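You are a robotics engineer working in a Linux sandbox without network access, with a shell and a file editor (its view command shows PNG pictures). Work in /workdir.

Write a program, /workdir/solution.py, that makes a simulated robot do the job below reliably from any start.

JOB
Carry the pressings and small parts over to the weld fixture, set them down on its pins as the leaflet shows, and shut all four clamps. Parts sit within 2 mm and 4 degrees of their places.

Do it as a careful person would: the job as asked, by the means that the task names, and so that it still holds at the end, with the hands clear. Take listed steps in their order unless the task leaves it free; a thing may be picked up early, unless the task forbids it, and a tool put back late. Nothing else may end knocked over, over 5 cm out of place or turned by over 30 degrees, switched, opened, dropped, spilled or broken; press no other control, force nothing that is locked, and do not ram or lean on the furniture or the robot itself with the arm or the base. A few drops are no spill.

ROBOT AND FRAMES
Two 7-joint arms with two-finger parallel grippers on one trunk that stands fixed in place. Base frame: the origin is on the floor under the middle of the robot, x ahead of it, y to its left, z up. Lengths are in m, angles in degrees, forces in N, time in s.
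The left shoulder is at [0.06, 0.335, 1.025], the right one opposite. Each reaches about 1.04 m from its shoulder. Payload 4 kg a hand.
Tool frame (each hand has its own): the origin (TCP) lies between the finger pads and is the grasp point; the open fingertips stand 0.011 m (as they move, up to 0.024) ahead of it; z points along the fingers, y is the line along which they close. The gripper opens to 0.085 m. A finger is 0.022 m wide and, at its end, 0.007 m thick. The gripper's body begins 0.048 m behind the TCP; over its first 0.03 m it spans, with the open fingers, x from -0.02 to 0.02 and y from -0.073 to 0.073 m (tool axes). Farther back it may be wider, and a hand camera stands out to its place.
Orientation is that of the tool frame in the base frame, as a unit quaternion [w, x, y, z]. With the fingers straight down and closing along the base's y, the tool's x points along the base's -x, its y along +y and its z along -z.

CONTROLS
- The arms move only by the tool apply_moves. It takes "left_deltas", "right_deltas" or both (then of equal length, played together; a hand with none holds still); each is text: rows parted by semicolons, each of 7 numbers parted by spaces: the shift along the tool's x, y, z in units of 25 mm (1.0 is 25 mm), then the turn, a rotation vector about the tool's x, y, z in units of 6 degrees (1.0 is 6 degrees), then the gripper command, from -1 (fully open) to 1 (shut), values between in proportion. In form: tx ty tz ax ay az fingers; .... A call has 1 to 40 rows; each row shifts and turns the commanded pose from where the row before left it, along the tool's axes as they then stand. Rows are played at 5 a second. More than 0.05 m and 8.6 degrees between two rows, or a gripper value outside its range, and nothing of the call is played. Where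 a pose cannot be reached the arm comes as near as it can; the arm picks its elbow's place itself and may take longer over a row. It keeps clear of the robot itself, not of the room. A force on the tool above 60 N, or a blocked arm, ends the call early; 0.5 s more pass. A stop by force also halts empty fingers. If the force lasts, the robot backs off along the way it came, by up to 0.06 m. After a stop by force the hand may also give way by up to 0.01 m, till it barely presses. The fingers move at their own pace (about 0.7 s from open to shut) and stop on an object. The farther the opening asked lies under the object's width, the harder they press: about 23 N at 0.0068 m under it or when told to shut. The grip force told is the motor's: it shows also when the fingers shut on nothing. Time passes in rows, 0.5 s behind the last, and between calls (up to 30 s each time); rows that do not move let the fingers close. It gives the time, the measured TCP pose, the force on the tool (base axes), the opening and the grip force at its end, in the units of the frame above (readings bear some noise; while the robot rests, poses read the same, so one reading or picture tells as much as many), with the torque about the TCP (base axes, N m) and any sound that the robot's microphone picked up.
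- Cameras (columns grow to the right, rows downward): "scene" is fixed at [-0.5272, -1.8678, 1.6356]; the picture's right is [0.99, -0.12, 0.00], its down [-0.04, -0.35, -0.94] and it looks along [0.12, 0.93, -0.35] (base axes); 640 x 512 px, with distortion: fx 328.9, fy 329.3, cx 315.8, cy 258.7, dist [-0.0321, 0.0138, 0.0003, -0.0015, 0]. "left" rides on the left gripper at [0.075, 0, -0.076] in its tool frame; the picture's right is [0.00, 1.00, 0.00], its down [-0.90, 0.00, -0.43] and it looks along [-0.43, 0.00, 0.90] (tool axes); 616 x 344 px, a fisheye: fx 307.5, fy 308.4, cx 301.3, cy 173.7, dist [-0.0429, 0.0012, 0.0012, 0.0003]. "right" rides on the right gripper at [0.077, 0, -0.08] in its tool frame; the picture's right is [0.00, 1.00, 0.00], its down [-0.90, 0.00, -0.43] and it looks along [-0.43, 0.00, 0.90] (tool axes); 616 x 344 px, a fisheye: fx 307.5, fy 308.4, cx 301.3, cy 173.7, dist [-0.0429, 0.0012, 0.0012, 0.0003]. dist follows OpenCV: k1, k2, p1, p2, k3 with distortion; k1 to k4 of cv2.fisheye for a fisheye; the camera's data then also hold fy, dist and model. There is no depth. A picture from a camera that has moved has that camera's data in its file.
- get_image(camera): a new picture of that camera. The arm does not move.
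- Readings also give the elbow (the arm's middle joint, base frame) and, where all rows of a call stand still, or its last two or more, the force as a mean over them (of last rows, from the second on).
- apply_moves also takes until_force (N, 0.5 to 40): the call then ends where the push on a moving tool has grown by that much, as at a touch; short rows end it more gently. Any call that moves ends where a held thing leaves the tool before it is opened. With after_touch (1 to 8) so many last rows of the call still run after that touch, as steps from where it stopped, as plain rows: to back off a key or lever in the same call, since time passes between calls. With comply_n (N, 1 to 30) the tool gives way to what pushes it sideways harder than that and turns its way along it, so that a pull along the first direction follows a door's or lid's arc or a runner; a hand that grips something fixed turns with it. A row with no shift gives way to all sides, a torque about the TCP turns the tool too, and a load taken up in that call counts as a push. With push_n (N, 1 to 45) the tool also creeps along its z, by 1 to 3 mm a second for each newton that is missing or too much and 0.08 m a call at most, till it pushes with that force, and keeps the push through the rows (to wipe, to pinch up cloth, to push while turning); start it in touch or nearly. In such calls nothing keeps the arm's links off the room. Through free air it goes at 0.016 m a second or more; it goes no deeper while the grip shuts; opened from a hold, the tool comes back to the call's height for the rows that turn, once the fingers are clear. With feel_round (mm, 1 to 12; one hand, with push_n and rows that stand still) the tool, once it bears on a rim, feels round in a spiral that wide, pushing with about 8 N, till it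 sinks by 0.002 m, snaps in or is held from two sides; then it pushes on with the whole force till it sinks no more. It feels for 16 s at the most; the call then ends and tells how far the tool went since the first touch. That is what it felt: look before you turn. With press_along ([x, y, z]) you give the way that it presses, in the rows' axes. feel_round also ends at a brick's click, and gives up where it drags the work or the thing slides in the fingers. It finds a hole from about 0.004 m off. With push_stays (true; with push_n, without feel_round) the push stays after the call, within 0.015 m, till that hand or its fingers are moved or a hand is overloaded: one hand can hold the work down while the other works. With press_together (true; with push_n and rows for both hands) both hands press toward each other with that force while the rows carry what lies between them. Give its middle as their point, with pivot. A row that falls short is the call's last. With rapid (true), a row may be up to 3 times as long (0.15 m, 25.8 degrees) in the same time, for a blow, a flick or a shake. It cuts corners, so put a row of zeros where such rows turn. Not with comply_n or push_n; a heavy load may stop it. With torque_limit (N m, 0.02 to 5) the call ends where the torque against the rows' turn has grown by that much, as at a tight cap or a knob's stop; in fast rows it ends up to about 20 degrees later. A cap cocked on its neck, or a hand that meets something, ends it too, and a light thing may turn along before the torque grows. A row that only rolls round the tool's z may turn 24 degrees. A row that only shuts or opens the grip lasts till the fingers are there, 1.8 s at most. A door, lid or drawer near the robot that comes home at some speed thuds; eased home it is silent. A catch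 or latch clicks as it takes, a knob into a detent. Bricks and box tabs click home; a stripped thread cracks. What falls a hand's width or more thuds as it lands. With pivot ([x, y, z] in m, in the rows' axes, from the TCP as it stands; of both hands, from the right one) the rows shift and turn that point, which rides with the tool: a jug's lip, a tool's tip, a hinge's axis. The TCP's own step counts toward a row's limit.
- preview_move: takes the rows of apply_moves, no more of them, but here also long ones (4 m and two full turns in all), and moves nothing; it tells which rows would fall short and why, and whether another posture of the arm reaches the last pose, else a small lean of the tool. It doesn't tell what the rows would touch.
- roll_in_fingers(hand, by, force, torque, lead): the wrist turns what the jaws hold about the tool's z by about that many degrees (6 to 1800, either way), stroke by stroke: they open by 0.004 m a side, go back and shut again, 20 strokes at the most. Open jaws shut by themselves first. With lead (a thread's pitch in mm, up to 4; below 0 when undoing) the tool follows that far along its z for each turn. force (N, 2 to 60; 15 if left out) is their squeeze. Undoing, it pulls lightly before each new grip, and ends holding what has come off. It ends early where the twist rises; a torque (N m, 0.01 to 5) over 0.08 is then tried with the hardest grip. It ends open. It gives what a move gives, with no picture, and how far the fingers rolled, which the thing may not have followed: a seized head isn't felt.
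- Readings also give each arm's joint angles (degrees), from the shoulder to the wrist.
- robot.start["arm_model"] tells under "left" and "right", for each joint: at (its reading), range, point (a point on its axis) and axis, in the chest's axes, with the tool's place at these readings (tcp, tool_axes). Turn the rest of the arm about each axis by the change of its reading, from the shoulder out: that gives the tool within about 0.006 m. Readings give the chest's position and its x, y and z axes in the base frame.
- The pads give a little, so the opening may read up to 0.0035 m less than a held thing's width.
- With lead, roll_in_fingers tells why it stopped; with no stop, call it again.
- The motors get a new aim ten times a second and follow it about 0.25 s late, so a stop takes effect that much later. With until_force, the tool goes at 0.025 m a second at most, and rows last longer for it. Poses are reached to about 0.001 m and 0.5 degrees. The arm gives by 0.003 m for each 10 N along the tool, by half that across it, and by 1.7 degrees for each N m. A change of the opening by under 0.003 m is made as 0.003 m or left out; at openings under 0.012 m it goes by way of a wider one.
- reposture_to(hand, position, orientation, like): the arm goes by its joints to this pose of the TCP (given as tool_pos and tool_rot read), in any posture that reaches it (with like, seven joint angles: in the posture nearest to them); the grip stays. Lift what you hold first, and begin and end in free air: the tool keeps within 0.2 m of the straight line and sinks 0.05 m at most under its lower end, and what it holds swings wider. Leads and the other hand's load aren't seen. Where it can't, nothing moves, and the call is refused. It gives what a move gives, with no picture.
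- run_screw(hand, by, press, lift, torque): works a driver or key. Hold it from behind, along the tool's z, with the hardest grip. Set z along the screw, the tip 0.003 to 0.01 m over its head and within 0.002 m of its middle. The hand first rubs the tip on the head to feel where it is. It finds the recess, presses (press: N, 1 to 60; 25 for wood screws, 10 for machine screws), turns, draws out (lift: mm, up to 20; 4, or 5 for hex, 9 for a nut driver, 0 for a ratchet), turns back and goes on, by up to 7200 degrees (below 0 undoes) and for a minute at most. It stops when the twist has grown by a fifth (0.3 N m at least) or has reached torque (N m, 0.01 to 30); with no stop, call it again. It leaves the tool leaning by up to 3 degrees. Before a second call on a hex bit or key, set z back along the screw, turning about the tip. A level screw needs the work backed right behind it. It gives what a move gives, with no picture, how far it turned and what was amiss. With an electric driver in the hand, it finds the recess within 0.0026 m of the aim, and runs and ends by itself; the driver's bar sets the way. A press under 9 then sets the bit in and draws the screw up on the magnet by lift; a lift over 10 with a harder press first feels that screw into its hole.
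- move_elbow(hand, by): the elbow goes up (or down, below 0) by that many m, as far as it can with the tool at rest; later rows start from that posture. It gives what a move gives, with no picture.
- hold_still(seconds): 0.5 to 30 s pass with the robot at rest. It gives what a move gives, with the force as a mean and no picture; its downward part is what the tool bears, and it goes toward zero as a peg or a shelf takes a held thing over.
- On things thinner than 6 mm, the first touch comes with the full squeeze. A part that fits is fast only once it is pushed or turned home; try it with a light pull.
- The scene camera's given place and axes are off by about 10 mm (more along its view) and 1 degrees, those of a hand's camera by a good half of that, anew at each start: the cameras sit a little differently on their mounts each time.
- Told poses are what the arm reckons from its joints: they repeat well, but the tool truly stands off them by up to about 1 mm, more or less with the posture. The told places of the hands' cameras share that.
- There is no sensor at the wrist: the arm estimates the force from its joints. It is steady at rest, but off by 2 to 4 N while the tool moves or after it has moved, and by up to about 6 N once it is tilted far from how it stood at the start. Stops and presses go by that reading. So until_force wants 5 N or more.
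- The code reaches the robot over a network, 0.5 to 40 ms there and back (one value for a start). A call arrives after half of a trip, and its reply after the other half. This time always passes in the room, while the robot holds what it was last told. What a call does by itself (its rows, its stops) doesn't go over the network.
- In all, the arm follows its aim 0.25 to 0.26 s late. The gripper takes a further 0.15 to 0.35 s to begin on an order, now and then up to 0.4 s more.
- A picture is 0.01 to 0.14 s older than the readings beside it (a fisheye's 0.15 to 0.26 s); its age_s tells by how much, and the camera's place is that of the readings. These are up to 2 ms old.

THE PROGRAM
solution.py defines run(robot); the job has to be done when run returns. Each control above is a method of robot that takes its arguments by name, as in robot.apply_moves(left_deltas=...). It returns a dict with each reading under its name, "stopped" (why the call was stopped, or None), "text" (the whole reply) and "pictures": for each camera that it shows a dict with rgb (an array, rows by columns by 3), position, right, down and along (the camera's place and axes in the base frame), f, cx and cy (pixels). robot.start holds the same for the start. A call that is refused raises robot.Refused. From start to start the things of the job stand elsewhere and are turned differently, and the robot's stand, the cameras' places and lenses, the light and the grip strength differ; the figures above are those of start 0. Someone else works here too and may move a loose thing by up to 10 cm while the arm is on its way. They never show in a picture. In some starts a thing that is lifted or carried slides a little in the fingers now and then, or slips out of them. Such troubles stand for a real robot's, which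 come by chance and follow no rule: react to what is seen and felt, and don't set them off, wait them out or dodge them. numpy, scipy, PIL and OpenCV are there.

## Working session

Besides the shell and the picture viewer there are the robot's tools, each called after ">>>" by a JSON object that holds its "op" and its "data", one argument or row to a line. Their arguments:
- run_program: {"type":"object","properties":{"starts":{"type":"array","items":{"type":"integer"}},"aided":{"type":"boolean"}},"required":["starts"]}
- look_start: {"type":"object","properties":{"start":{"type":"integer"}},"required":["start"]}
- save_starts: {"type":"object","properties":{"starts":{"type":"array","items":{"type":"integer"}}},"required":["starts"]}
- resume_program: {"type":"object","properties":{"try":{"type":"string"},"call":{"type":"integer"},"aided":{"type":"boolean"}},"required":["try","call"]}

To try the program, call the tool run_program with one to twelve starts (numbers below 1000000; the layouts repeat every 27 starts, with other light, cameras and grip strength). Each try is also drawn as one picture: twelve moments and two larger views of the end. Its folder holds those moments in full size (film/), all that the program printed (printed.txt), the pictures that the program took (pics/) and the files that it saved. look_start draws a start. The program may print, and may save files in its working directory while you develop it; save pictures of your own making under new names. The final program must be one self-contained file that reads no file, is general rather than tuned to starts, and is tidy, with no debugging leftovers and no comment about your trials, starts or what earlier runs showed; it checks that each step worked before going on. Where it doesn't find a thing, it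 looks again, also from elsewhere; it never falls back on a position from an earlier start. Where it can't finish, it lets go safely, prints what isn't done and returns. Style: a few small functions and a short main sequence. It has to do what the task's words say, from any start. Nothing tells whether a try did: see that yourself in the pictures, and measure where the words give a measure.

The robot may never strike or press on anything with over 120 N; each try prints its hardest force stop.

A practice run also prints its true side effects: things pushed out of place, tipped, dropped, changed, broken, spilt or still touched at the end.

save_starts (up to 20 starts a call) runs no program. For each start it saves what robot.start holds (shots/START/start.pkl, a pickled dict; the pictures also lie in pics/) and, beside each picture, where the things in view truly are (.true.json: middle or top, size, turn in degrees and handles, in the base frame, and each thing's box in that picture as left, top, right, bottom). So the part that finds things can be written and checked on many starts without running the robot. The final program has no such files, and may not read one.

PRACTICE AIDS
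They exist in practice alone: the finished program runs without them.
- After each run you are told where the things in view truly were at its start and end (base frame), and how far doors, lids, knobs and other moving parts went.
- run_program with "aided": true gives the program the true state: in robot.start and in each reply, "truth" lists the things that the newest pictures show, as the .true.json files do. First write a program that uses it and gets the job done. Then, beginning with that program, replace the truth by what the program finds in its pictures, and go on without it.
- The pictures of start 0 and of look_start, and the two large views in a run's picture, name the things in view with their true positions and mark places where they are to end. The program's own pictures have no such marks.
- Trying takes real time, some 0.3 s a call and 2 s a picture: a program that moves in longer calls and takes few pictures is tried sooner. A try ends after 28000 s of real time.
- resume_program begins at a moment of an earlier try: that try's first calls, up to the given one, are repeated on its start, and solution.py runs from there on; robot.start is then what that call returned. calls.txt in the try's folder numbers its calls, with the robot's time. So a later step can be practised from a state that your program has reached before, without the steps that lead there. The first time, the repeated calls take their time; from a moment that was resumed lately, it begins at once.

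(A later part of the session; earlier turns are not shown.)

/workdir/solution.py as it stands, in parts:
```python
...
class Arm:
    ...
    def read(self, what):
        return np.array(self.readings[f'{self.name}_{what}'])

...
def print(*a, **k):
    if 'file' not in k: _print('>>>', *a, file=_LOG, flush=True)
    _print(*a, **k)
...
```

```bash
cd /workdir && cat src/10_geometry.py src/20_models.py
```

```text
from collections import namedtuple
from copy import copy
from functools import cached_property, lru_cache
from itertools import chain

import cv2
import numpy as np
from scipy.ndimage import maximum_filter1d
from scipy.spatial import ConvexHull, cKDTree
from scipy.spatial.transform import Rotation


# ---------------------------------------------------------------- poses (4 x 4, mm and degrees)

def shift(x=0., y=0., z=0.):
    pose = np.eye(4)
    pose[:3, 3] = x, y, z
    return pose


def turn(x=0., y=0., z=0.):
    pose = np.eye(4)
    pose[:3, :3] = Rotation.from_rotvec([x, y, z], degrees=True).as_matrix()
    return pose


def lean(bearing, tilt):
    """A tool's turn: the fingers tilt out from the vertical toward a bearing, the camera on their outer side."""
    return turn(z=bearing) @ turn(y=-tilt) @ turn(x=180)


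def nudge(v):
    """The pose of a shift v[:3] and a rotation vector v[3:]."""
    return shift(*v[:3]) @ turn(*v[3:])


def between(a, b):
    """The nudge that leads from pose a to pose b, in a's axes."""
    d = inv(a) @ b
    return np.r_[d[:3, 3], Rotation.from_matrix(d[:3, :3]).as_rotvec(degrees=True)]


def inv(pose):
    out = np.eye(4)
    out[:3, :3] = pose[:3, :3].T
    out[:3, 3] = -pose[:3, :3].T @ pose[:3, 3]
    return out


def put(pose, points):
    return np.asarray(points, float) @ pose[:3, :3].T + pose[:3, 3]


def heading(v):
    return np.degrees(np.arctan2(v[1], v[0]))


def wrap(angle, period=360.):
    return (angle + period / 2) % period - period / 2


def tilt_of(pose):
    return np.degrees(np.arccos(np.clip(pose[2, 2], -1, 1)))


# ---------------------------------------------------------------- shapes

class Solid:
    """A convex body, with its faces as half spaces and its edges with their two normals."""

    def __init__(self, points, matched=True):
        self.points, self.matched = np.array(points, float), matched
        hull = ConvexHull(self.points)
        self.triangles, self.planes = hull.simplices, np.unique(hull.equations.round(6), axis=0)
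        self.edges = np.array([
            [*self.points[np.delete(hull.simplices[i], k)], hull.equations[i, :3], hull.equations[j, :3]]
            for i in range(len(hull.simplices)) for k, j in enumerate(hull.neighbors[i])
            if i < j and hull.equations[i, :3] @ hull.equations[j, :3] < 0.9999])

    def skin(self):
        """Points all over the surface, about 2 mm apart."""
        for corners in self.points[self.triangles]:
            a, b, c = corners[np.argsort(-np.linalg.norm(np.roll(corners, 1, 0) - np.roll(corners, 2, 0), axis=1))]
            u, v = np.meshgrid(*(np.linspace(0, 1, int(np.linalg.norm(d - a) / 2) + 2) for d in (b, c)))
            yield (a + u[..., None] * (b - a) + v[..., None] * (c - a))[u + v < 1.001]

    def hides(self, points, eye):
        depth = points @ self.planes[:, :3].T + self.planes[:, 3] + 0.3
        rate = (eye - points) @ self.planes[:, :3].T
        cross = -depth / np.where(np.abs(rate) < 1e-9, 1e-9, rate)
        enter = np.where(rate <= -1e-9, cross, 0).max(1)
        leave = np.where(rate > -1e-9, cross, 1).min(1)
        return np.maximum(enter, 0) < np.minimum(leave, 1)


def box(x, y, z, matched=True):
    """Each side is a range, or a half width about zero."""
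    x, y, z = ((-s, s) if np.isscalar(s) else s for s in (x, y, z))
    return Solid([(a, b, c) for a in x for b in y for c in z], matched)


def circle(x, y, z, radius, sides=20):
    a = np.arange(sides) * 2 * np.pi / sides
    return np.c_[x + radius * np.cos(a), y + radius * np.sin(a), np.full(sides, z)]


def post(x, y, levels, sides=20, matched=True):
    """An upright round body through (height, radius) levels."""
    return Solid(np.vstack([circle(x, y, z, r, sides) for z, r in levels]), matched)


def rim(points, up=1.):
    """The edges of a hole or a mark in a level face."""
    return np.array([[a, b, (0, 0, up), (0, 0, up / 2)] for a, b in zip(points, np.roll(points, 1, 0))])


class Shape:
    def __init__(self, solids, rims=(), spacing=3.):
        self.solids, self.rims, self.spacing = solids, rims, spacing
        edges = np.vstack([s.edges for s in solids if s.matched] + list(rims))
        length = np.linalg.norm(edges[:, 1] - edges[:, 0], axis=1)
        count = np.ceil(length / spacing).astype(int)
        along = np.concatenate([(np.arange(n) + .5) / n for n in count])[:, None]
        edges = np.repeat(edges, count, 0)
        points = edges[:, 0] + along * (edges[:, 1] - edges[:, 0])
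        self.points, self.normals = points, edges[:, 2:]
        self.tangents = (edges[:, 1] - edges[:, 0]) / np.repeat(length, count)[:, None]
        self.sharp = (edges[:, 2] * edges[:, 3]).sum(1) < 0.7
        self.corners = np.vstack([s.points for s in solids])
        self.size = np.ptp(self.corners, axis=0).max()
        self.middles = np.array([s.points.mean(0) for s in solids])
        self.radii = np.array([np.linalg.norm(s.points - s.points.mean(0), axis=1).max() for s in solids])

    def moved(self, pose):
        rims = [rim @ pose[:3, :3].T + np.outer((1, 1, 0, 0), pose[:3, 3]) for rim in self.rims]
        return Shape([Solid(put(pose, solid.points), solid.matched) for solid in self.solids], rims, self.spacing)

    def resting(self, rotation):
        """The pose in which the shape, so turned, stands on the origin."""
        corners = put(rotation, self.corners)
        return shift(*-(corners.min(0) + corners.max(0))[:2] / 2, -corners[:, 2].min()) @ rotation

    def foot(self, pose):
        """The point under the shape's origin, level with its lowest corner."""
        return np.r_[pose[:2, 3], put(pose, self.corners)[:, 2].min()]

    @cached_property
    def skin(self):
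        return np.vstack([points for solid in self.solids for points in solid.skin()])

    def hides(self, points, eye):
        covered = np.zeros(len(points), bool)
        if len(points):
            middle = points.mean(0)
            sight, spread = eye - middle, np.linalg.norm(points - middle, axis=1).max()
            along = np.clip((self.middles - middle) @ sight / (sight @ sight), 0, 1)
            near = np.linalg.norm(self.middles - middle - along[:, None] * sight, axis=1) < self.radii + spread
            for k in np.flatnonzero(near):
                covered |= self.solids[k].hides(points, eye)
        return covered

    def outline(self, eye):
        """Which edge points an eye sees, at a place in the shape's own frame."""
        facing = np.einsum('ijk,ik->ij', self.normals, eye - self.points) > 0
        index = np.flatnonzero(np.where(self.sharp, facing.any(1), facing[:, 0] != facing[:, 1]))
        return index[~self.hides(self.points[index], eye)]


def hidden(points, eye, things):
    """Which points lie in or behind one of the things (shape, pose)."""
    covered = np.zeros(len(points), bool)
    for shape, pose in things:
        covered[~covered] = shape.hides(put(inv(pose), points[~covered]), put(inv(pose), eye))
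    return covered


# ---------------------------------------------------------------- the gripper, the fixture and the parts

BENCH, BENCH_EDGE, RACK_TOP = 740., -235., 24.
PIN_Y, PIN_TIP = 70., 100.
SIDES = (1, -1)
LEVER_SHUT, LEVER_OPEN = 0., 95.


def fingertip(opening):
    """How far the fingertips stand ahead of the TCP."""
    return np.sqrt(57 ** 2 - (opening / 2 - 5) ** 2) - 32.3


@lru_cache(None)
def fingers(opening):
    half, tip = opening / 2, fingertip(opening)
    pads = [box(12.5, (s * (half - 1), s * (half + 10)), (tip - 40, tip + 1.5)) for s in SIDES]
    links = [box(21, (s * (half - 8), s * (half + 34)), (-60, tip - 33)) for s in SIDES]
    return pads + links


OPEN_PADS = Shape([box(11, (s * a, s * b), (fingertip(85) - 37.5, fingertip(85)))
                   for a, b in ((42.5, 43.8), (43.8, 49.5)) for s in SIDES], spacing=1.5)


@lru_cache(None)
def hand_balls(opening):
    """The hand, its camera and the wrist as balls (x, y, z, radius) in the tool frame."""
    half, tip = opening / 2, fingertip(opening)
    finger = [(x, half + 3.5, tip - back, 3.5) for x in (-7.5, 0, 7.5) for back in (3, 9, 15, 22, 29)]
    finger += [(0, half + 8.5, tip - back, 5) for back in (10, 18, 26)]
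    link = np.linspace((1.25 * half + 12, tip - 47), (56 + .15 * half, -64 - .52 * half), 4)
    finger += [(x * s, y, z, r) for s in SIDES for x, y, z, r in (
        (5, half + 8, tip - 37, 9), (9, half / 2 + 8, tip - 56, 11), *((5, y, z, 11) for y, z in link))]
    finger += [(0, 20, -68, 21), (0, 34, -88, 21), (-44, 5, -96, 15), (-44, 5, -112, 15), (55, 28, -162, 22)]
    body = [(x, y, z, 14) for x, y, z in circle(0, 0, -113, 25, 10)] + [(80, 0, -100, 24), (52, 0, -114, 14), (55, 0, -162, 22)]
    body += [(0, 0, z, r) for z, r in ((-88, 23), (-138, 40), (-180, 46), (-220, 48), (-260, 50), (-305, 55))]
    return np.array(body + [(x, s * y, z, r) for x, y, z, r in finger for s in SIDES])


def hinge(x, y, z, facing):
    """A clamp's frame: its lever turns about y, and x points in over the work."""
    return shift(x, y, z) @ turn(z=facing)


CLAMPS = {'left front': hinge(-79, 108, 60, 0), 'right front': hinge(-79, -108, 60, 0),
          'left end': hinge(0, 168, 88, -90), 'right end': hinge(0, -168, 88, 90)}
LEVER = Shape([post(0, 0, [(32.3, 6.5), (37, 8.4), (80, 8.4), (85.3, 5.5)]), box(6, 4, (0, 36), False),
               box((-6, 60), 5, 7, False), box((46, 62), 8, (-19, 16), False)], spacing=2)


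def lever_pose(clamp, angle):
    return CLAMPS[clamp] @ turn(y=-angle)


def fixture_solids():
    solids = [box((-101, 91), 189, (0, 16))]
    for s in SIDES:
        solids += [box(45.7, (s * 100, s * 124), (16, 32.5)), box(14.7, (s * 154, s * 182.5), (16, 66)),
                   box((-93, -65.5), (s * 93.3, s * 122.8), (16, 38)),
                   post(0, s * PIN_Y, [(16, 15.9), (22, 15.9)]), post(0, s * PIN_Y, [(22, 10.9), (40.5, 10.9)]),
                   post(0, s * PIN_Y, [(40.5, 4.5), (84, 4.5), (PIN_TIP, 1.3)])]
        solids += [box((t * 21, t * 45), (s * 101.2, s * 122.9), (32.5, 40.5)) for t in SIDES]
        solids += [post(x, s * 172, [(16, 5.3), (20, 5.3)], 12) for x in (-85, 75)]
        for x, y in ((-61.6, s * 35), (69.4, s * 122)):
            solids += [post(x, y, [(16, 10.8), (19, 10.8)]), post(x, y, [(19, 8.9), (74, 8.9), (88, 4.6)])]
    return solids + [Solid(put(pose, box(13, 12, (-22, 9)).points), False) for pose in CLAMPS.values()]


def walls(foot, head, thickness, length):
    """A pair of sloping walls along y, each from an outer (x, z) at its foot to one at its head."""
    return [Solid([(s * (x - d), y, z) for x, z in (foot, head) for d in (0, thickness) for y in (length, -length)])
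            for s in SIDES]


def pin_holes(z, radius, up=1.):
    return [rim(circle(0, s * PIN_Y, z, radius), up) for s in SIDES]


FIXTURE = Shape(fixture_solids(), spacing=4)
FLOOR = Shape(
    [Solid([(5 + s * x, t * y, z) for x, y in ((55, 132), (52.7, 137.7), (47, 140))
            for s in SIDES for t in SIDES for z in (0, 2)]), box((60.3, 62.3), 106, (2, 26))],
    pin_holes(2, 4.7) + [rim(circle(0, 0, 2, 8.7)), rim(np.array([(43, 18, 2), (43, -18, 2), (54.6, -18, 2), (54.6, 18, 2)]))])
CHANNEL = Shape([box(11.3, 95, (0, 2))] + walls((13.3, 0), (15.4, 16), 2, 95), pin_holes(2, 4.9) + pin_holes(0, 4.9, -1), 2.5)
TUBE = Shape([post(0, 0, [(0, 8.65), (26, 8.65)])], [rim(circle(0, 0, 26, 5.5)), rim(circle(0, 0, 0, 5.5), -1)], 1.5)
CROSS = Shape(
    [Solid([(s * x, t * 130, z) for x, z in ((24.5, 2), (19.6, 30)) for s in SIDES for t in SIDES]), box(40, 130, (0, 2))],
    pin_holes(30, 5) + [rim(circle(0, s * 25, 30, 7.8)) for s in SIDES])
BRACKET = Shape([box(21.5, 20, (20, 22))] + walls((25.3, 0), (21.5, 20), 2, 20),
                [rim(circle(0, 0, 22, 5)), rim(circle(0, 0, 20, 5), -1)], 1.5)
NUT = Shape([post(0, 0, [(0, 12.6), (3, 12.6)]), post(0, 0, [(3, 10.7), (13, 10.7)], 6)],
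            [rim(circle(0, 0, 13, 5.4, 6)), rim(circle(0, 0, 0, 5.4), -1)], 1.5)
ROLLED_NUT = Shape([NUT.solids[0], post(0, 0, [(3, 10.2), (13, 10.2)])], [rim(circle(0, 0, 13, 4.8)), rim(circle(0, 0, 0, 4.8), -1)], 1.5)
RACKS = Shape([part for y, half in ((390, 54), (-385, 45)) for part in (
    box(110, (y - 15, y + 15), (0, 7)), *(box((s * 85, s * 105), (y - half, y + half), (0, RACK_TOP)) for s in SIDES))])


# ---------------------------------------------------------------- how the parts lie and how they are held

# pose: the tool's in the part's frame. width, wide: the opening on the part, and to get round it.
Hold = namedtuple('Hold', 'cost pose width wide')
# period: the turn after which a part looks the same. A part that has tumbled is taken with one of the holds
# in turns and set down as righted shows, which is a step nearer to upright.
Lie = namedtuple('Lie', 'shape period holds turns righted', defaults=((), None))
# roll: how far a part may lean as it goes down the pins. rests: the levels and slopes on which it may lie.
# The first lie is the upright one.
Kind = namedtuple('Kind', 'name seats roll warm rests lies')


def on_tips(tilt, opening):
    """The pose of a tool that tilts toward x and stands on the origin with the lowest edge of its fingertips."""
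    return lean(0, tilt) @ shift(11, 0, -fingertip(opening))


def pinches(width, wide, low, top, bearings, at=(0, 0), cost=0., best=20, steepest=64):
    """Holds from the height low up to top, the fingers tilted toward a bearing, their patch of contact centred.

    Each comes also in a dearer form for tight places: higher up, and with the fingers less far open.
    """
    holds = []
    for more, wide, low in ((0, wide, low), (6, max(width + 7, 13), min((low + top) / 2, low + 6))):
        for tilt in (tilt for tilt in (0, 10, 20, 28, 36, 44, 50, 57, 64) if tilt <= steepest):
            t, depth = np.radians(max(tilt, 1)), (top - low) / 2
            middle = (min(depth / np.tan(t), 22 / np.cos(t) - depth * np.tan(t)) - depth * np.tan(t)) / 2
            holds += [Hold(cost + more + abs(tilt - best) / (4 + .3 * best),
                           shift(*at, low) @ turn(z=bearing) @ shift(x=-middle) @ on_tips(tilt, width), width, wide)
                      for bearing in bearings]
    return holds


def turning_pinches(righted, width, wide, lows, tilts):
    """Holds that close along x, with the fingertips' lowest corner at the heights lows before and after a turn."""
    holds = []
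    for tilt in tilts:
        corners = put(lean(90, tilt), [(s * 11, 0, fingertip(width)) for s in SIDES])
        z = lows[0] - corners[:, 2].min()
        y = (lows[1] - put(righted, corners + (0, 0, z))[:, 2].min()) / righted[2, 1]
        holds += [Hold(abs(tilt - np.median(tilts)) / 10, shift(0, y, z) @ lean(90, tilt) @ turn(z=flip), width, wide)
                  for flip in (0, 180)]
    return holds


def tumbled(shape, rotation, period, holds, back, turning=None, above=0.):
    """The lie of a part after a rotation. back is the rotation that rights it, with these holds or with turning ones."""
    shape = shape.moved(shape.resting(rotation))
    righted = shift(z=above) @ shape.resting(back)
    return Lie(shape, period, holds, turning_pinches(righted, *turning) if turning else holds, righted)


def on_pins(z):
    return [shift(0, s * PIN_Y, z) for s in SIDES]


ALONG_Y, QUARTER = (90, -90), (30, 38, 45, 52, 60)
ON_BENCH = [shift(z=z) for z in (0, 16, 45, 75, 54, RACK_TOP)]
ON_RACK = [shift(z=RACK_TOP), shift(z=14) @ turn(x=10), shift(z=14) @ turn(x=-10), shift(),
           shift(z=13) @ turn(y=14), shift(z=13) @ turn(y=-14), shift(z=43)]
KINDS = [
    Kind('floor pressing', [shift(z=42)], 10, False, ON_RACK, [
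        Lie(FLOOR, 360, pinches(2, 24, 4.5, 26, ALONG_Y, (61.3, 0), steepest=50))]),
    Kind('channel', [shift(z=44)], 10, False, ON_BENCH, [
        Lie(CHANNEL, 180, pinches(31, 46, 4, 16, [90], steepest=50)),
        tumbled(CHANNEL, turn(y=85.4), 360, pinches(16, 30, 17, 31, ALONG_Y, steepest=36), turn(y=-38)),
        tumbled(CHANNEL, turn(y=180), 180, pinches(30, 42, 7, 16, [90], steepest=28), turn(y=-62), above=12)]),
    Kind('crush tube', on_pins(45.5), 0, True, ON_BENCH, [
        Lie(TUBE, 15, pinches(17.3, 31, 14, 26, [0])),
        tumbled(TUBE, turn(x=90), 180, pinches(17.3, 29, 3, 14, [90]) + pinches(26, 38, 3, 17, [0]),
                turn(x=-90), (17.3, 29, (2.5, 4), QUARTER))]),
    Kind('cross member', [shift(z=44)], 7, False, ON_RACK, [
        Lie(CROSS, 180, pinches(44, 60, 12, 13, [90], best=0, steepest=50))]),
    Kind('seat bracket', on_pins(54), 0, False, ON_BENCH, [
        Lie(BRACKET, 180, pinches(48, 64, 7, 16, [90]) + pinches(40, 55, 14, 22, [0], cost=2)),
        tumbled(BRACKET, turn(x=180), 180, pinches(50, 64, 12, 32, [90]) + pinches(2, 20, 11, 22, ALONG_Y, (23.4, 0), 2)
                + pinches(40, 55, 5, 22, (0, 180), (23.4, 0), 2),
                turn(x=-90), (50, 64, (6, 9), QUARTER)),
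        tumbled(BRACKET, turn(x=90), 360, pinches(49, 64, 24, 40, ALONG_Y) + pinches(2, 18, 28, 40, (0, 180), (0, -10), 2),
                turn(x=-90), (48, 64, (9, 5), QUARTER)),
        tumbled(BRACKET, turn(x=100.7) @ turn(z=90), 360, pinches(40, 55, 28, 44, ALONG_Y, (0, -10)),
                turn(x=-90), (40, 55, (10, 12), QUARTER))]),
    Kind('weld nut', on_pins(76), 0, True, ON_BENCH, [
        Lie(NUT, 60, pinches(19, 34, 4.5, 13, [30]) + pinches(19, 34, 4.5, 13, [0], cost=4)),
        tumbled(ROLLED_NUT, turn(x=180), 15, pinches(25.5, 37, 5, 18, [0]), turn(x=-73), (25.5, 37, (2.5, 2.5), (22, 30, 37, 44, 51))),
        tumbled(ROLLED_NUT, turn(x=105), 360, pinches(25, 37, 5, 20, ALONG_Y, (0, 5)) + pinches(14, 28, 7, 22, (0, 180), cost=2),
                turn(x=-72), (25, 37, (2.5, 2.5), (12, 20, 28, 36)), above=3)])]
```

```bash
cd /workdir && cat src/30_views.py src/40_arms.py; cat dev/mk.sh
```

```text
# ---------------------------------------------------------------- pictures and edge fitting

REACHES = 6, 4, 3, 2, 2


class View:
    """A hand camera's picture. mount is that camera's own, shared correction."""

    def __init__(self, picture, mount, tool, opening):
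        self.rgb = picture['rgb']
        self.smooth = cv2.GaussianBlur(self.rgb.astype(np.float32), (0, 0), 0.6)
        self.focal = np.array([picture['f'], picture['fy']])
        self.centre = np.array([picture['cx'], picture['cy']])
        self.dist = np.array(picture['dist'])
        axes = np.array([picture['right'], picture['down'], picture['along']]).T
        self.told = shift(*np.array(picture['position']) * 1000)
        self.told[:3, :3] = Rotation.from_matrix(axes).as_matrix()
        self.mount, self.tool, self.opening = mount, tool, opening
        self.clear = self.mask_of_fingers()

    @property
    def pose(self):
        return self.told @ nudge(self.mount)

    def pixels(self, local):
        off = np.hypot(local[..., 0], local[..., 1]) + 1e-9
        angle = np.arctan2(off, local[..., 2])
        bent = angle * np.polyval(np.r_[self.dist[::-1], 1], angle ** 2)
        return self.centre + self.focal * local[..., :2] * (bent / off)[..., None]

    def project(self, points):
        return self.pixels(put(inv(self.pose), points))

    def mask_of_fingers(self):
        mask = np.zeros(self.rgb.shape[:2], np.uint8)
        cv2.circle(mask, tuple(self.centre.astype(int)), 295, 1, -1)
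        mask[:3] = mask[-3:] = 0
        for solid in fingers(round(self.opening)):
            mask[self.inside(put(self.tool, solid.points)) > 0] = 0
        return mask

    def inside(self, points):
        """A mask of the points' convex outline."""
        outline = cv2.convexHull(self.project(points).round().astype(np.int32))
        return cv2.fillConvexPoly(np.zeros(self.rgb.shape[:2], np.uint8), outline, 1)

    def of_hand(self):
        """The same view in the tool's frame, with the fingers in it."""
        view = copy(self)
        view.told, view.clear = inv(self.tool) @ self.told, np.ones_like(self.clear)
        return view

    def without(self, things):
        """The same view, blind along the edges of known things (shape, pose)."""
        view = copy(self)
        view.clear = self.clear.copy()
        for shape, pose in things:
            points = put(pose, shape.points[shape.outline(put(inv(pose), self.pose[:3, 3]))])
            for pixel in self.project(points[self.shows(points, [thing for thing in things if thing[1] is not pose])]):
                cv2.circle(view.clear, tuple(pixel.round().astype(int)), 2, 0, -1)
        return view

    def shows(self, points, covers=()):
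        """Which points lie in the picture, behind neither the fingers nor one of the covers (shape, pose)."""
        index = np.flatnonzero(self.sample(self.project(points)[None], self.clear)[0] if len(points) else [])
        return index[~hidden(points[index], self.pose[:3, 3], covers)]

    def sample(self, pixels, image=None):
        pixels = pixels.astype(np.float32)
        return cv2.remap(self.smooth if image is None else image, pixels[..., 0], pixels[..., 1],
                         cv2.INTER_LINEAR, borderMode=cv2.BORDER_REPLICATE)


def match_edges(view, shape, pose, reach, covers=()):
    """For each edge point in sight, the colour step across it within reach pixels.

    Gives the points' indices, their normals and matches in the picture, and the matches' weights.
    """
    index = shape.outline(put(inv(pose), view.pose[:3, 3]))
    index = index[view.shows(put(pose, shape.points[index]), covers)]
    points = shape.points[index]
    if len(points) == 0:
        return index, np.zeros((0, 2)), np.zeros((0, 2)), np.zeros(0)
    pixels = view.project(put(pose, points))
    along = view.project(put(pose, points + .1 * shape.tangents[index])) - pixels
    along /= np.linalg.norm(along, axis=1, keepdims=True) + 1e-12
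    across = along[:, ::-1] * (1, -1)
    steps = np.arange(-reach - 1, reach + 1.1, .5)
    line = pixels[:, None] + steps[:, None] * across[:, None]
    profile = sum(view.sample(line + side * along[:, None]) for side in (-1.5, 0, 1.5)) / 3
    slope = np.linalg.norm(profile[:, 2:] - profile[:, :-2], axis=2)
    slope *= np.sqrt(40 / (profile.mean((1, 2))[:, None] + 10))
    before, here, after = slope[:, :-2], slope[:, 1:-1], slope[:, 2:]
    merit = np.sqrt(here) * ((here >= before) & (here > after)) * np.exp(-(steps[2:-2] / reach) ** 2)
    best = np.arange(len(points)), merit.argmax(1)
    bend = np.minimum(before[best] - 2 * here[best] + after[best], -1e-6)
    offset = steps[2:-2][best[1]] + np.clip((before[best] - after[best]) / bend / 4, -.25, .25)
    weight = np.clip((here[best] - 3) / 8, 0, 1) * (merit[best] > 0)
    return index, across, pixels + offset[:, None] * across, weight


def agreement(tangents, found):
    """The share of edge points found, for the level direction of edges that fares worst."""
    weighted, total = (tangents.T * found) @ tangents, tangents.T @ tangents
    shares = np.linalg.eigvals(np.linalg.solve(total + 15 * np.eye(2), weighted + 15 * found.mean() * np.eye(2)))
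    return float(shares.real.min())


def fit(shape, pose, views, slack, covers=(), reaches=REACHES, about=None, mount_slack=(0,) * 6):
    """Moves a shape onto its edges in the views. slack is how far it may go, as a nudge of the frame about.

    With mount_slack the camera's mount is solved too. Gives the pose and its agreement, nan if it is out of sight.
    """
    mount, about = views[0].mount, pose if about is None else about
    slack, rest = np.r_[slack, mount_slack], inv(about) @ pose
    free, state = np.flatnonzero(slack), np.r_[np.zeros(6), mount]

    def misses(s):
        seen = [put(inv(v.told @ nudge(v.mount + s[6:] - mount)) @ about @ nudge(s[:6]) @ rest, shape.points[m[0]])
                for v, m in zip(views, matches)]
        return np.concatenate([((v.pixels(p) - m[2]) * m[1]).sum(1) for v, p, m in zip(views, seen, matches)])

    for reach in reaches:
        matches = [match_edges(v, shape, about @ nudge(state[:6]) @ rest, reach, covers) for v in views]
        index, strength = (np.concatenate([m[k] for m in matches]) for k in (0, 3))
        if len(index) < 20:
            return pose, np.nan
        miss = misses(state)
        slopes = np.array([misses(state + .01 * np.eye(12)[k]) - miss for k in free]).T / .01
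        step = np.zeros(len(free))
        for _ in range(6):
            weight = strength / (1 + ((miss + slopes @ step) / (.25 * reach)) ** 2)
            normal = slopes.T @ (slopes * weight[:, None]) + np.diag(slack[free] ** -2.)
            step = -np.linalg.solve(normal, slopes.T @ (weight * miss) + state[free] / slack[free] ** 2)
        state[free] += step
        mount[:] = state[6:]
    pose = about @ nudge(state[:6]) @ rest
    return pose, agreement(shape.tangents[index] @ pose[:2, :3].T, strength * (np.abs(misses(state)) < 1.))


def warmth(rgb):
    """Near 1 for red, orange, copper and gold, 0 for grey under any tint."""
    return np.clip(((rgb[..., 0] - rgb[..., 2]) / (rgb[..., 0] + 15.) - .25) * 3, 0, 1)


def redness(rgb):
    """Near 1 for red, even under glare, 0 for orange and grey."""
    red, green, blue = np.moveaxis(rgb, -1, 0)
    return np.clip(((red - green - 1.5 * np.maximum(green - blue, 0)) / (red + 10) - .12) * 6, 0, 1)


def warm_patches(flat):
    return cv2.GaussianBlur(warmth(flat), (0, 0), 1.5)


def edge_directions(flat):
    """A complex number for each cell: its size is the edge's clarity, its angle twice the edge's normal."""
    flat = np.log(flat + 20)
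    d = cv2.Sobel(flat, -1, 0, 1) + 1j * cv2.Sobel(flat, -1, 1, 0)
    doubled = (d * d).sum(2)
    d = cv2.GaussianBlur(np.dstack([doubled.real, doubled.imag, (np.abs(d) ** 2).sum(2)]), (0, 0), .7)
    return (d[..., 0] + 1j * d[..., 1]) / (d[..., 2] + .25)


class Ground:
    """A feature of the views, mapped onto level planes about a frame, for a search within a rectangle."""

    def __init__(self, views, feature, frame, half, cell, border):
        self.views, self.feature, self.frame, self.cell, self.fields = views, feature, frame, cell, {}
        self.border = b = int(border / cell)
        self.cells = np.stack(np.meshgrid(*(np.arange(-h - b * cell, h + b * cell + 1, cell) for h in half), indexing='ij'), -1)
        self.grid = self.cells[b:-b, b:-b]

    def field(self, z):
        if z not in self.fields:
            points = put(self.frame, np.dstack([self.cells, np.full(self.cells.shape[:2], z)]))
            total, count = np.zeros(points.shape[:2], np.complex64), np.full(points.shape[:2], .05, np.float32)
            for view in self.views:
                seen = np.nonzero(view.sample(view.project(points[::8, ::8]), view.clear))
                if len(seen[0]):
                    part = tuple(slice(max(0, 8 * k.min() - 8), 8 * k.max() + 8) for k in seen)
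                    pixels, sight = view.project(points[part]), view.pose[:3, 3] - points[part]
                    near = (300 * sight[..., 2] / (sight ** 2).sum(2)) ** 2 * view.sample(pixels, view.clear)
                    total[part] += near * self.feature(view.sample(pixels))
                    count[part] += near
            self.fields[z] = total / count
        return self.fields[z]

    def scores(self, points, marks):
        total, (rows, columns) = np.zeros(self.grid.shape[:2], np.complex64), self.grid.shape[:2]
        for (x, y, z), mark in zip(points, marks):
            i, j = self.border + round(x / self.cell), self.border + round(y / self.cell)
            total += self.field(round(z / 2 / self.cell) * 2 * self.cell)[i:i + rows, j:j + columns] * np.complex64(mark)
        return total.real / len(points)

    def search(self, template, yaws, count, apart):
        """The best (score, level pose) of a template, which gives its points and their marks for a turn."""
        best, best_yaw = np.full(self.grid.shape[:2], -1.), np.zeros(self.grid.shape[:2])
        for yaw in yaws:
            score = self.scores(*template(turn(z=yaw)))
            best_yaw[score > best], best = yaw, np.maximum(score, best)
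        found = []
        for _ in range(count):
            at = np.unravel_index(best.argmax(), best.shape)
            found.append((best[at], self.frame @ shift(*self.grid[at]) @ turn(z=best_yaw[at])))
            best[np.linalg.norm(self.grid - self.grid[at], axis=2) < apart] = -1
        return found


def edge_template(shape, lie):
    index = shape.outline(put(inv(lie), (0, 0, 5000)))
    index = index[np.abs(shape.tangents[index] @ lie[2, :3]) < .5]
    flat = shape.tangents[index] @ lie[:2, :3].T
    rarity = np.cumsum((flat @ np.linalg.inv(flat.T @ flat) * flat).sum(1) ** .7)
    index = index[np.searchsorted(rarity, np.linspace(0, rarity[-1], 90))]

    def template(spin):
        x, y = (spin @ lie)[:2, :3] @ shape.tangents[index].T
        return put(spin @ lie, shape.points[index]), -(x - 1j * y) ** 2
    return template


def paint_template(spin):
    """The fixture's red handles and orange blocks."""
    handles = [put(lever_pose(clamp, LEVER_OPEN), (0, 0, r)) for clamp in CLAMPS for r in (42, 55, 68, 80)]
    blocks = [(x, s * y, z) for s in SIDES for x, y, z in ((-10, 112, 32), (10, 112, 32), (0, 168, 45), (-79, 108, 30))]
    return put(spin, handles + blocks), np.ones(len(handles + blocks))


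# ---------------------------------------------------------------- the arms

WRIST, FOLDED, STRETCHED = 309.5, 275., 729.
OVERHEAD = BENCH + 185
CAMERA = shift(76, 0, -78) @ turn(y=-25.5)


def strides(a, b, step):
    """How many rows of a length it takes from one pose to another."""
    d = between(a, b)
    return max(np.linalg.norm(d[:3]) / step, np.linalg.norm(d[3:]) / 6)


def path_through(poses, step):
    """The poses on straight lines from the first through the others, without the first."""
    legs = [(a, between(a, b), int(np.ceil(strides(a, b, step) - 1e-3))) for a, b in zip(poses, poses[1:])]
    return [a @ nudge(d * (k + 1) / count) for a, d, count in legs for k in range(count)] or poses[-1:]


class Arm:
    def __init__(self, robot, name, readings):
        self.robot, self.name, self.readings = robot, name, readings
        self.side = 1 if name == 'left' else -1
        self.shoulder = np.array([60., 335. * self.side, 1025.])
        self.mount, self.parked = np.zeros(6), False
        self.aim, self.asked = self.tool, 85.

    def read(self, what):
        return np.array(self.readings[f'{self.name}_{what}'])

    @property
    def tool(self):
        pose = shift(*self.read('tool_pos') * 1000)
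        pose[:3, :3] = Rotation.from_quat(np.roll(self.read('tool_rot'), -1)).as_matrix()
        return pose

    @property
    def opening(self):
        return float(self.read('width')) * 1000

    def is_loaded(self):
        return self.asked == 0 and self.opening > .8

    def holds(self, width):
        return self.is_loaded() and -3 < self.opening - width < 4

    def wrist(self, pose):
        """Where the wrist is for a tool pose, from the shoulder."""
        return put(pose, (0, 0, -WRIST)) - self.shoulder

    def stretch(self, pose):
        return np.linalg.norm(self.wrist(pose))

    def reaches(self, pose, margin=0.):
        return FOLDED + margin < self.stretch(pose) < STRETCHED - margin

    def twist(self, pose):
        """How far the hand is turned from pointing straight away from the shoulder."""
        return wrap(heading(pose[:3, 1]) + 90 - heading(self.wrist(pose)))

    def strain(self, pose):
        """A cost that grows toward the limits of the arm's joints."""
        twist = abs(self.twist(pose))
        return (twist / 60) ** 2 + max(0, self.stretch(pose) - 680) / 20 if twist < 125 else np.inf

    def rows(self, poses):
        steps = [between(a, b) / (25, 25, 25, 6, 6, 6) for a, b in zip([self.aim] + poses, poses)]
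        text = '; '.join(' '.join(f'{v:.5f}' for v in (*s, 1 - self.asked / 42.5)) for s in steps)
        return {f'{self.name}_deltas': text}

    def play(self, poses, **options):
        """Moves through the poses, a row each. True if the hand came to the last."""
        for batch in (poses[k:k + 40] for k in range(0, len(poses), 40)):
            reply = self.robot.apply_moves(**self.rows(batch), **options)
            self.readings.update(reply)
            if reply['stopped'] or any('out of reach' in name for name in reply) or strides(batch[-1], self.tool, 15) > 1:
                self.aim = self.tool
                return False
            self.aim = batch[-1]
        return True

    def go(self, *goals, step=30., **options):
        """Moves through the goals on straight lines."""
        return self.play(path_through([self.aim, *goals], step), **options)

    def feel(self, *goals, force=10):
        """Moves slowly, and stops at a touch."""
        return self.go(*goals, step=5., until_force=force)

    def climb(self, way):
        """Follows what is left of a way that leads upward."""
        return self.go(*(pose for pose in way if pose[2, 3] > self.tool[2, 3] + 3))

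    def arc(self, start, goal):
        """The poses of a long move: the wrist cuts the corner, but it and the hand turn by way of the front."""
        ends, poses = (start, goal), []
        wrists = [self.wrist(pose) for pose in ends]
        angles = np.array([(heading(wrist), heading(wrist) + self.twist(pose)) for wrist, pose in zip(wrists, ends)])
        leans = [turn(z=-angle) @ shift(*-pose[:3, 3]) @ pose for angle, pose in zip(angles[:, 1], ends)]
        for s in np.linspace(0, 1, 200):
            (bearing, angle), margin = angles[0] + s * (angles[1] - angles[0]), np.sin(np.pi * s)
            hand = turn(z=angle) @ leans[0] @ nudge(s * between(*leans)) @ shift(z=WRIST)
            height = start[2, 3] + s * (goal - start)[2, 3] - hand[2, 3] - self.shoulder[2]
            far = np.hypot(np.hypot(*(wrists[0] + s * (wrists[1] - wrists[0]))[:2]), height)
            far = np.clip(far, FOLDED + 60 * margin, STRETCHED - 15 * margin)
            poses.append(shift(*self.shoulder + put(turn(z=bearing), (np.sqrt(max(0, far ** 2 - height ** 2)), 0, height))) @ hand)
        count = 1 + np.floor(199 * max(strides(a, b, 30) for a, b in zip(poses, poses[1:])))
        return [poses[round(k)] for k in np.linspace(0, 199, min(int(count), 199) + 1)[1:-1]] + [goal]

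    def sweep(self, goal, way=None):
        """Moves to a goal in free air, in an arc or by a given way."""
        return self.go(*way or self.arc(self.aim, goal), step=35) or not self.readings['stopped'] and self.detour(goal)

    def detour(self, goal):
        """Comes to a pose by the joints, high enough for the dip that this takes."""
        self.go(shift(z=60 + max(0, (goal - self.aim)[2, 3])) @ self.aim)
        return any(self.reposture(shift(z=z) @ goal) for z in (60, 30, 0)) and self.go(goal)

    def reposture(self, pose):
        """Goes to a pose by the joints, into the arm's plain posture or else into any."""
        plain = [-heading(pose[:3, 3] - self.shoulder), 20, 0, 90, 0, 50, 0]
        for like in ({'like': plain}, {}):
            try:
                self.readings.update(self.robot.reposture_to(
                    hand=self.name, position=list(pose[:3, 3] / 1000),
                    orientation=list(np.roll(Rotation.from_matrix(pose[:3, :3]).as_quat(), 1)), **like))
            except self.robot.Refused:
                continue
            self.aim = self.tool
            return not self.readings['stopped']
        return False

    def is_wound_up(self):
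        angles = self.read('joint angles')
        return angles[1] < -30 or (np.abs(angles[[0, 2, 4]]) > (110, 140, 140)).any()

    def grip(self, opening):
        self.asked = opening
        self.go(self.aim)

    def park(self):
        """Draws the hand back beside the robot."""
        home = shift(280, 540 * self.side, 1060) @ lean(42 * self.side, 20)
        if self.tool[2, 3] < 1000:
            self.sweep(home)
        self.parked = self.reposture(home)

    def unpark(self):
        """Brings the hand out in front of its shoulder, by the joints, so that the arm keeps its plain posture."""
        self.parked = False
        self.reposture(shift(540, 335 * self.side, 1040) @ lean(0, 10))

    def facing(self, target, distance, tilt, swing, roll=0.):
        """A tool pose in which the camera faces a target."""
        pose = lean(heading(target - self.shoulder) + swing, tilt) @ turn(z=roll)
        return shift(*target - put(pose @ CAMERA, (0, 0, distance))) @ pose

    def viewpoint(self, target, distance, swing=0., roll=0., best_tilt=25):
        """The nearest tool pose overhead and in reach from which the camera faces a target, or None."""
        for far in (distance, distance + 60, distance + 150):
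            for tilt in chain(range(best_tilt, 71, 5), range(best_tilt - 5, 10, -5)):
                pose = self.facing(target, far, tilt, swing, roll)
                if self.reaches(pose, 20) and abs(self.twist(pose)) < 100 and pose[2, 3] > OVERHEAD:
                    return pose
        return None

    def look(self):
        self.readings.update(self.robot.hold_still(seconds=.5))
        self.aim = self.tool
        picture = self.robot.get_image(camera=self.name)['pictures'][self.name]
        return View(picture, self.mount, self.tool, self.opening)
#!/bin/bash
# mk.sh piece... : builds solution.py from src and the given dev pieces
cd /workdir; cat src/*.py "$@" > solution.py; python3 -m py_compile solution.py; date +%T
```

```bash
cd /workdir && cat > /tmp/head.txt <<'EOF'
"""Loads the weld fixture as its leaflet shows and shuts the four clamps.

The fixture and the parts are found by fitting their shapes to the edges in the hand cameras' pictures. Each part is
measured before it is taken, again in the hand, and once more on its pins; one that is lost is looked for anew.
Lengths are in mm, angles in degrees.
"""
EOF
head -1 src/10_geometry.py | grep -q '"""' || { cat /tmp/head.txt src/10_geometry.py > /tmp/g.py && mv /tmp/g.py src/10_geometry.py; }
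dev/mk.sh && grep -nE "open\(|pickle|truth|print\(|import " solution.py; awk 'length>132{print FILENAME": "FNR": "length}' solution.py; python3 - <<'EOF'
import ast,re,collections
src=open('/workdir/solution.py').read(); t=ast.parse(src)
names=[n.name for n in ast.walk(t) if isinstance(n,(ast.FunctionDef,ast.ClassDef))]
names+=[x.id for n in t.body if isinstance(n,ast.Assign) for tg in n.targets for x in ast.walk(tg) if isinstance(x,ast.Name)]
for n in sorted(set(names)):
    if len(re.findall(r'\b'+n+r'\b',src))<2: print('unused',n)
print(sorted(((n.end_lineno-n.lineno+1,n.name) for n in ast.walk(t) if isinstance(n,ast.FunctionDef)),reverse=True)[:8])
EOF
```

```text
22:05:41
7:from collections import namedtuple
8:from copy import copy
9:from functools import cached_property, lru_cache
10:from itertools import chain
12:import cv2
13:import numpy as np
14:from scipy.ndimage import maximum_filter1d
15:from scipy.spatial import ConvexHull, cKDTree
16:from scipy.spatial.transform import Rotation
1546:    print(f'Stopped ({reason}). Not done: {", ".join(left)}.')
solution.py: 276: 138
solution.py: 365: 135
solution.py: 970: 133
solution.py: 983: 136
solution.py: 1168: 135
solution.py: 1230: 140
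solution.py: 1239: 133
solution.py: 1532: 135
unused run
[(30, 'fit'), (26, 'match_edges'), (25, 'plan_move'), (22, 'lower'), (19, 'trial'), (19, 'refit'), (18, 'seek'), (18, 'plan_drag')]
```

```bash
cd /workdir && cp solution.py /tmp/before_wrap.py && awk 'length>125{print FILENAME":"FNR":"length": "$0}' src/*.py
```

```text
src/20_models.py:38:128:     body = [(x, y, z, 14) for x, y, z in circle(0, 0, -113, 25, 10)] + [(80, 0, -100, 24), (52, 0, -114, 14), (55, 0, -162, 22)]
src/20_models.py:86:127:     pin_holes(2, 4.7) + [rim(circle(0, 0, 2, 8.7)), rim(np.array([(43, 18, 2), (43, -18, 2), (54.6, -18, 2), (54.6, 18, 2)]))])
src/20_models.py:87:126: CHANNEL = Shape([box(11.3, 95, (0, 2))] + walls((13.3, 0), (15.4, 16), 2, 95), pin_holes(2, 4.9) + pin_holes(0, 4.9, -1), 2.5)
src/20_models.py:96:138: ROLLED_NUT = Shape([NUT.solids[0], post(0, 0, [(3, 10.2), (13, 10.2)])], [rim(circle(0, 0, 13, 4.8)), rim(circle(0, 0, 0, 4.8), -1)], 1.5)
src/20_models.py:185:135:         tumbled(ROLLED_NUT, turn(x=180), 15, pinches(25.5, 37, 5, 18, [0]), turn(x=-73), (25.5, 37, (2.5, 2.5), (22, 30, 37, 44, 51))),
src/20_models.py:186:129:         tumbled(ROLLED_NUT, turn(x=105), 360, pinches(25, 37, 5, 20, ALONG_Y, (0, 5)) + pinches(14, 28, 7, 22, (0, 180), cost=2),
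src/30_views.py:173:128:         self.cells = np.stack(np.meshgrid(*(np.arange(-h - b * cell, h + b * cell + 1, cell) for h in half), indexing='ij'), -1)
src/40_arms.py:108:131:             poses.append(shift(*self.shoulder + put(turn(z=bearing), (np.sqrt(max(0, far ** 2 - height ** 2)), 0, height))) @ hand)
src/50_plans.py:106:130:     return finger_offsets(tool) + [(3 + far / 30, put(turn(z=a), (far, 0, 8))) for far in (25, 50, 90) for a in range(0, 360, 45)]
src/50_plans.py:129:126:     endings = sorted(((hold.cost + least(arm, hold, goals), arm, hold) for arm in arms for hold in holds), key=lambda e: e[0])
src/50_plans.py:130:130:     return [best_of(lambda arm, hold: (least(arm, hold, [(0, pose) for pose in alike(place, part.lie.period)]), None), endings)[0]
src/50_plans.py:154:127:         cost, picked = best_of(pick, stations(arm, [(0, pose) for pose in alike(part.pose, part.lie.period)], hold, roll, [0]))
src/50_plans.py:177:131:         return next((z for z, lower in zip(rises, rises[1:]) if room.gap(balls, [shift(z=lower) @ pose]) < 0), rises[-1]), rises[0]
src/50_plans.py:200:129:     tools = [(tilt / 10, top @ turn(z=bearing) @ on_tips(tilt, 0)) for tilt in (10, 25, 40, 55) for bearing in range(0, 360, 30)]
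src/50_plans.py:201:133:     return best_of(trial, [(cost + arm.strain(tool), arm, tool) for arm in arms for cost, tool in tools if arm.reaches(tool, 45)])[1]
src/50_plans.py:214:136:             way_out(room, arm, pose, put(pose, (0, 0, 25)) - (0, 0, 10), 36, finger_offsets(pose), 0) for pose in (swing[0], swing[-1]))
src/50_plans.py:218:127:                            for facing in SIDES for low in range(-10, 61, 10) for high in range(max(low - 60, -50), low + 1, 10)
src/60_bench.py:130:132:                     pose = fit(FIXTURE, pose, views, (8, 8, 2, 0, 0, 2), self.things(FIXTURE), mount_slack=(0, 0, 0, .7, .7, .7))[0]
src/60_bench.py:144:129:             views += [view for spot in self.spots()[::-arm.side] if self.nearest_arm(spot) is arm for view in self.look_at(spot)]
src/60_bench.py:180:135:         return not crowded and (pose[2, 3] < BENCH + 5 or tilt_of(pose) > 5 or (self.under(skin - (0, 0, 4)) > self.under(skin)).any())
src/60_bench.py:187:127:         return Ground(views, edge_directions, shift(*near.pose[:2, 3], BENCH), [max(30, near.lie.shape.size // 2)] * 2, 2, 170)
src/60_bench.py:242:140:         rounds = [(max(least, enough), [(spot, swing) for spot in self.spots()]) for enough, swing in ((LIKELY, 0), (LIKELY, 45), (0, -45))]
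src/60_bench.py:248:128:             views += [view for spot, swing in looks for view in self.look_at(spot, swing=swing, best_tilt=25 + abs(swing) // 4)]
src/60_bench.py:251:133:                 if len(inspected) < 2 * count and not ranked(found, SURE) and all(np.linalg.norm(place - p) > 25 for p in inspected):
src/60_bench.py:277:126:         covered = [red[view.inside(put(hinge @ turn(y=-angle), LEVER.solids[0].points)) & view.clear > 0] for angle in angles]
src/70_job.py:29:126:         detour, other = plan_move(room, arms, part, lie.holds, list(zip(prospects(arms, part, holds, goals, places), places)))
src/70_job.py:94:129:     slides += [(1 + 8 * pitch / shape.size, shift(z=-pitch / 4) @ turn(y=s * pitch)) for pitch in (8, 16, 24, 32) for s in SIDES]
src/70_job.py:225:128:             advance(bench, part, min(set(range(len(kind.seats))) - {other.seat for other in bench.parts if other.kind is kind}))
src/70_job.py:256:126:         from_aside = (view for swing in (40, -40) for view in bench.look_at(put(hinge, (0, 0, 40)), arm=plan[0], swing=swing))
src/70_job.py:257:135:         if any(bench.see_lever(clamp, view) for view in chain([plan[0].look()], from_aside)) and abs(bench.levers[clamp] - angle) < 10:
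```

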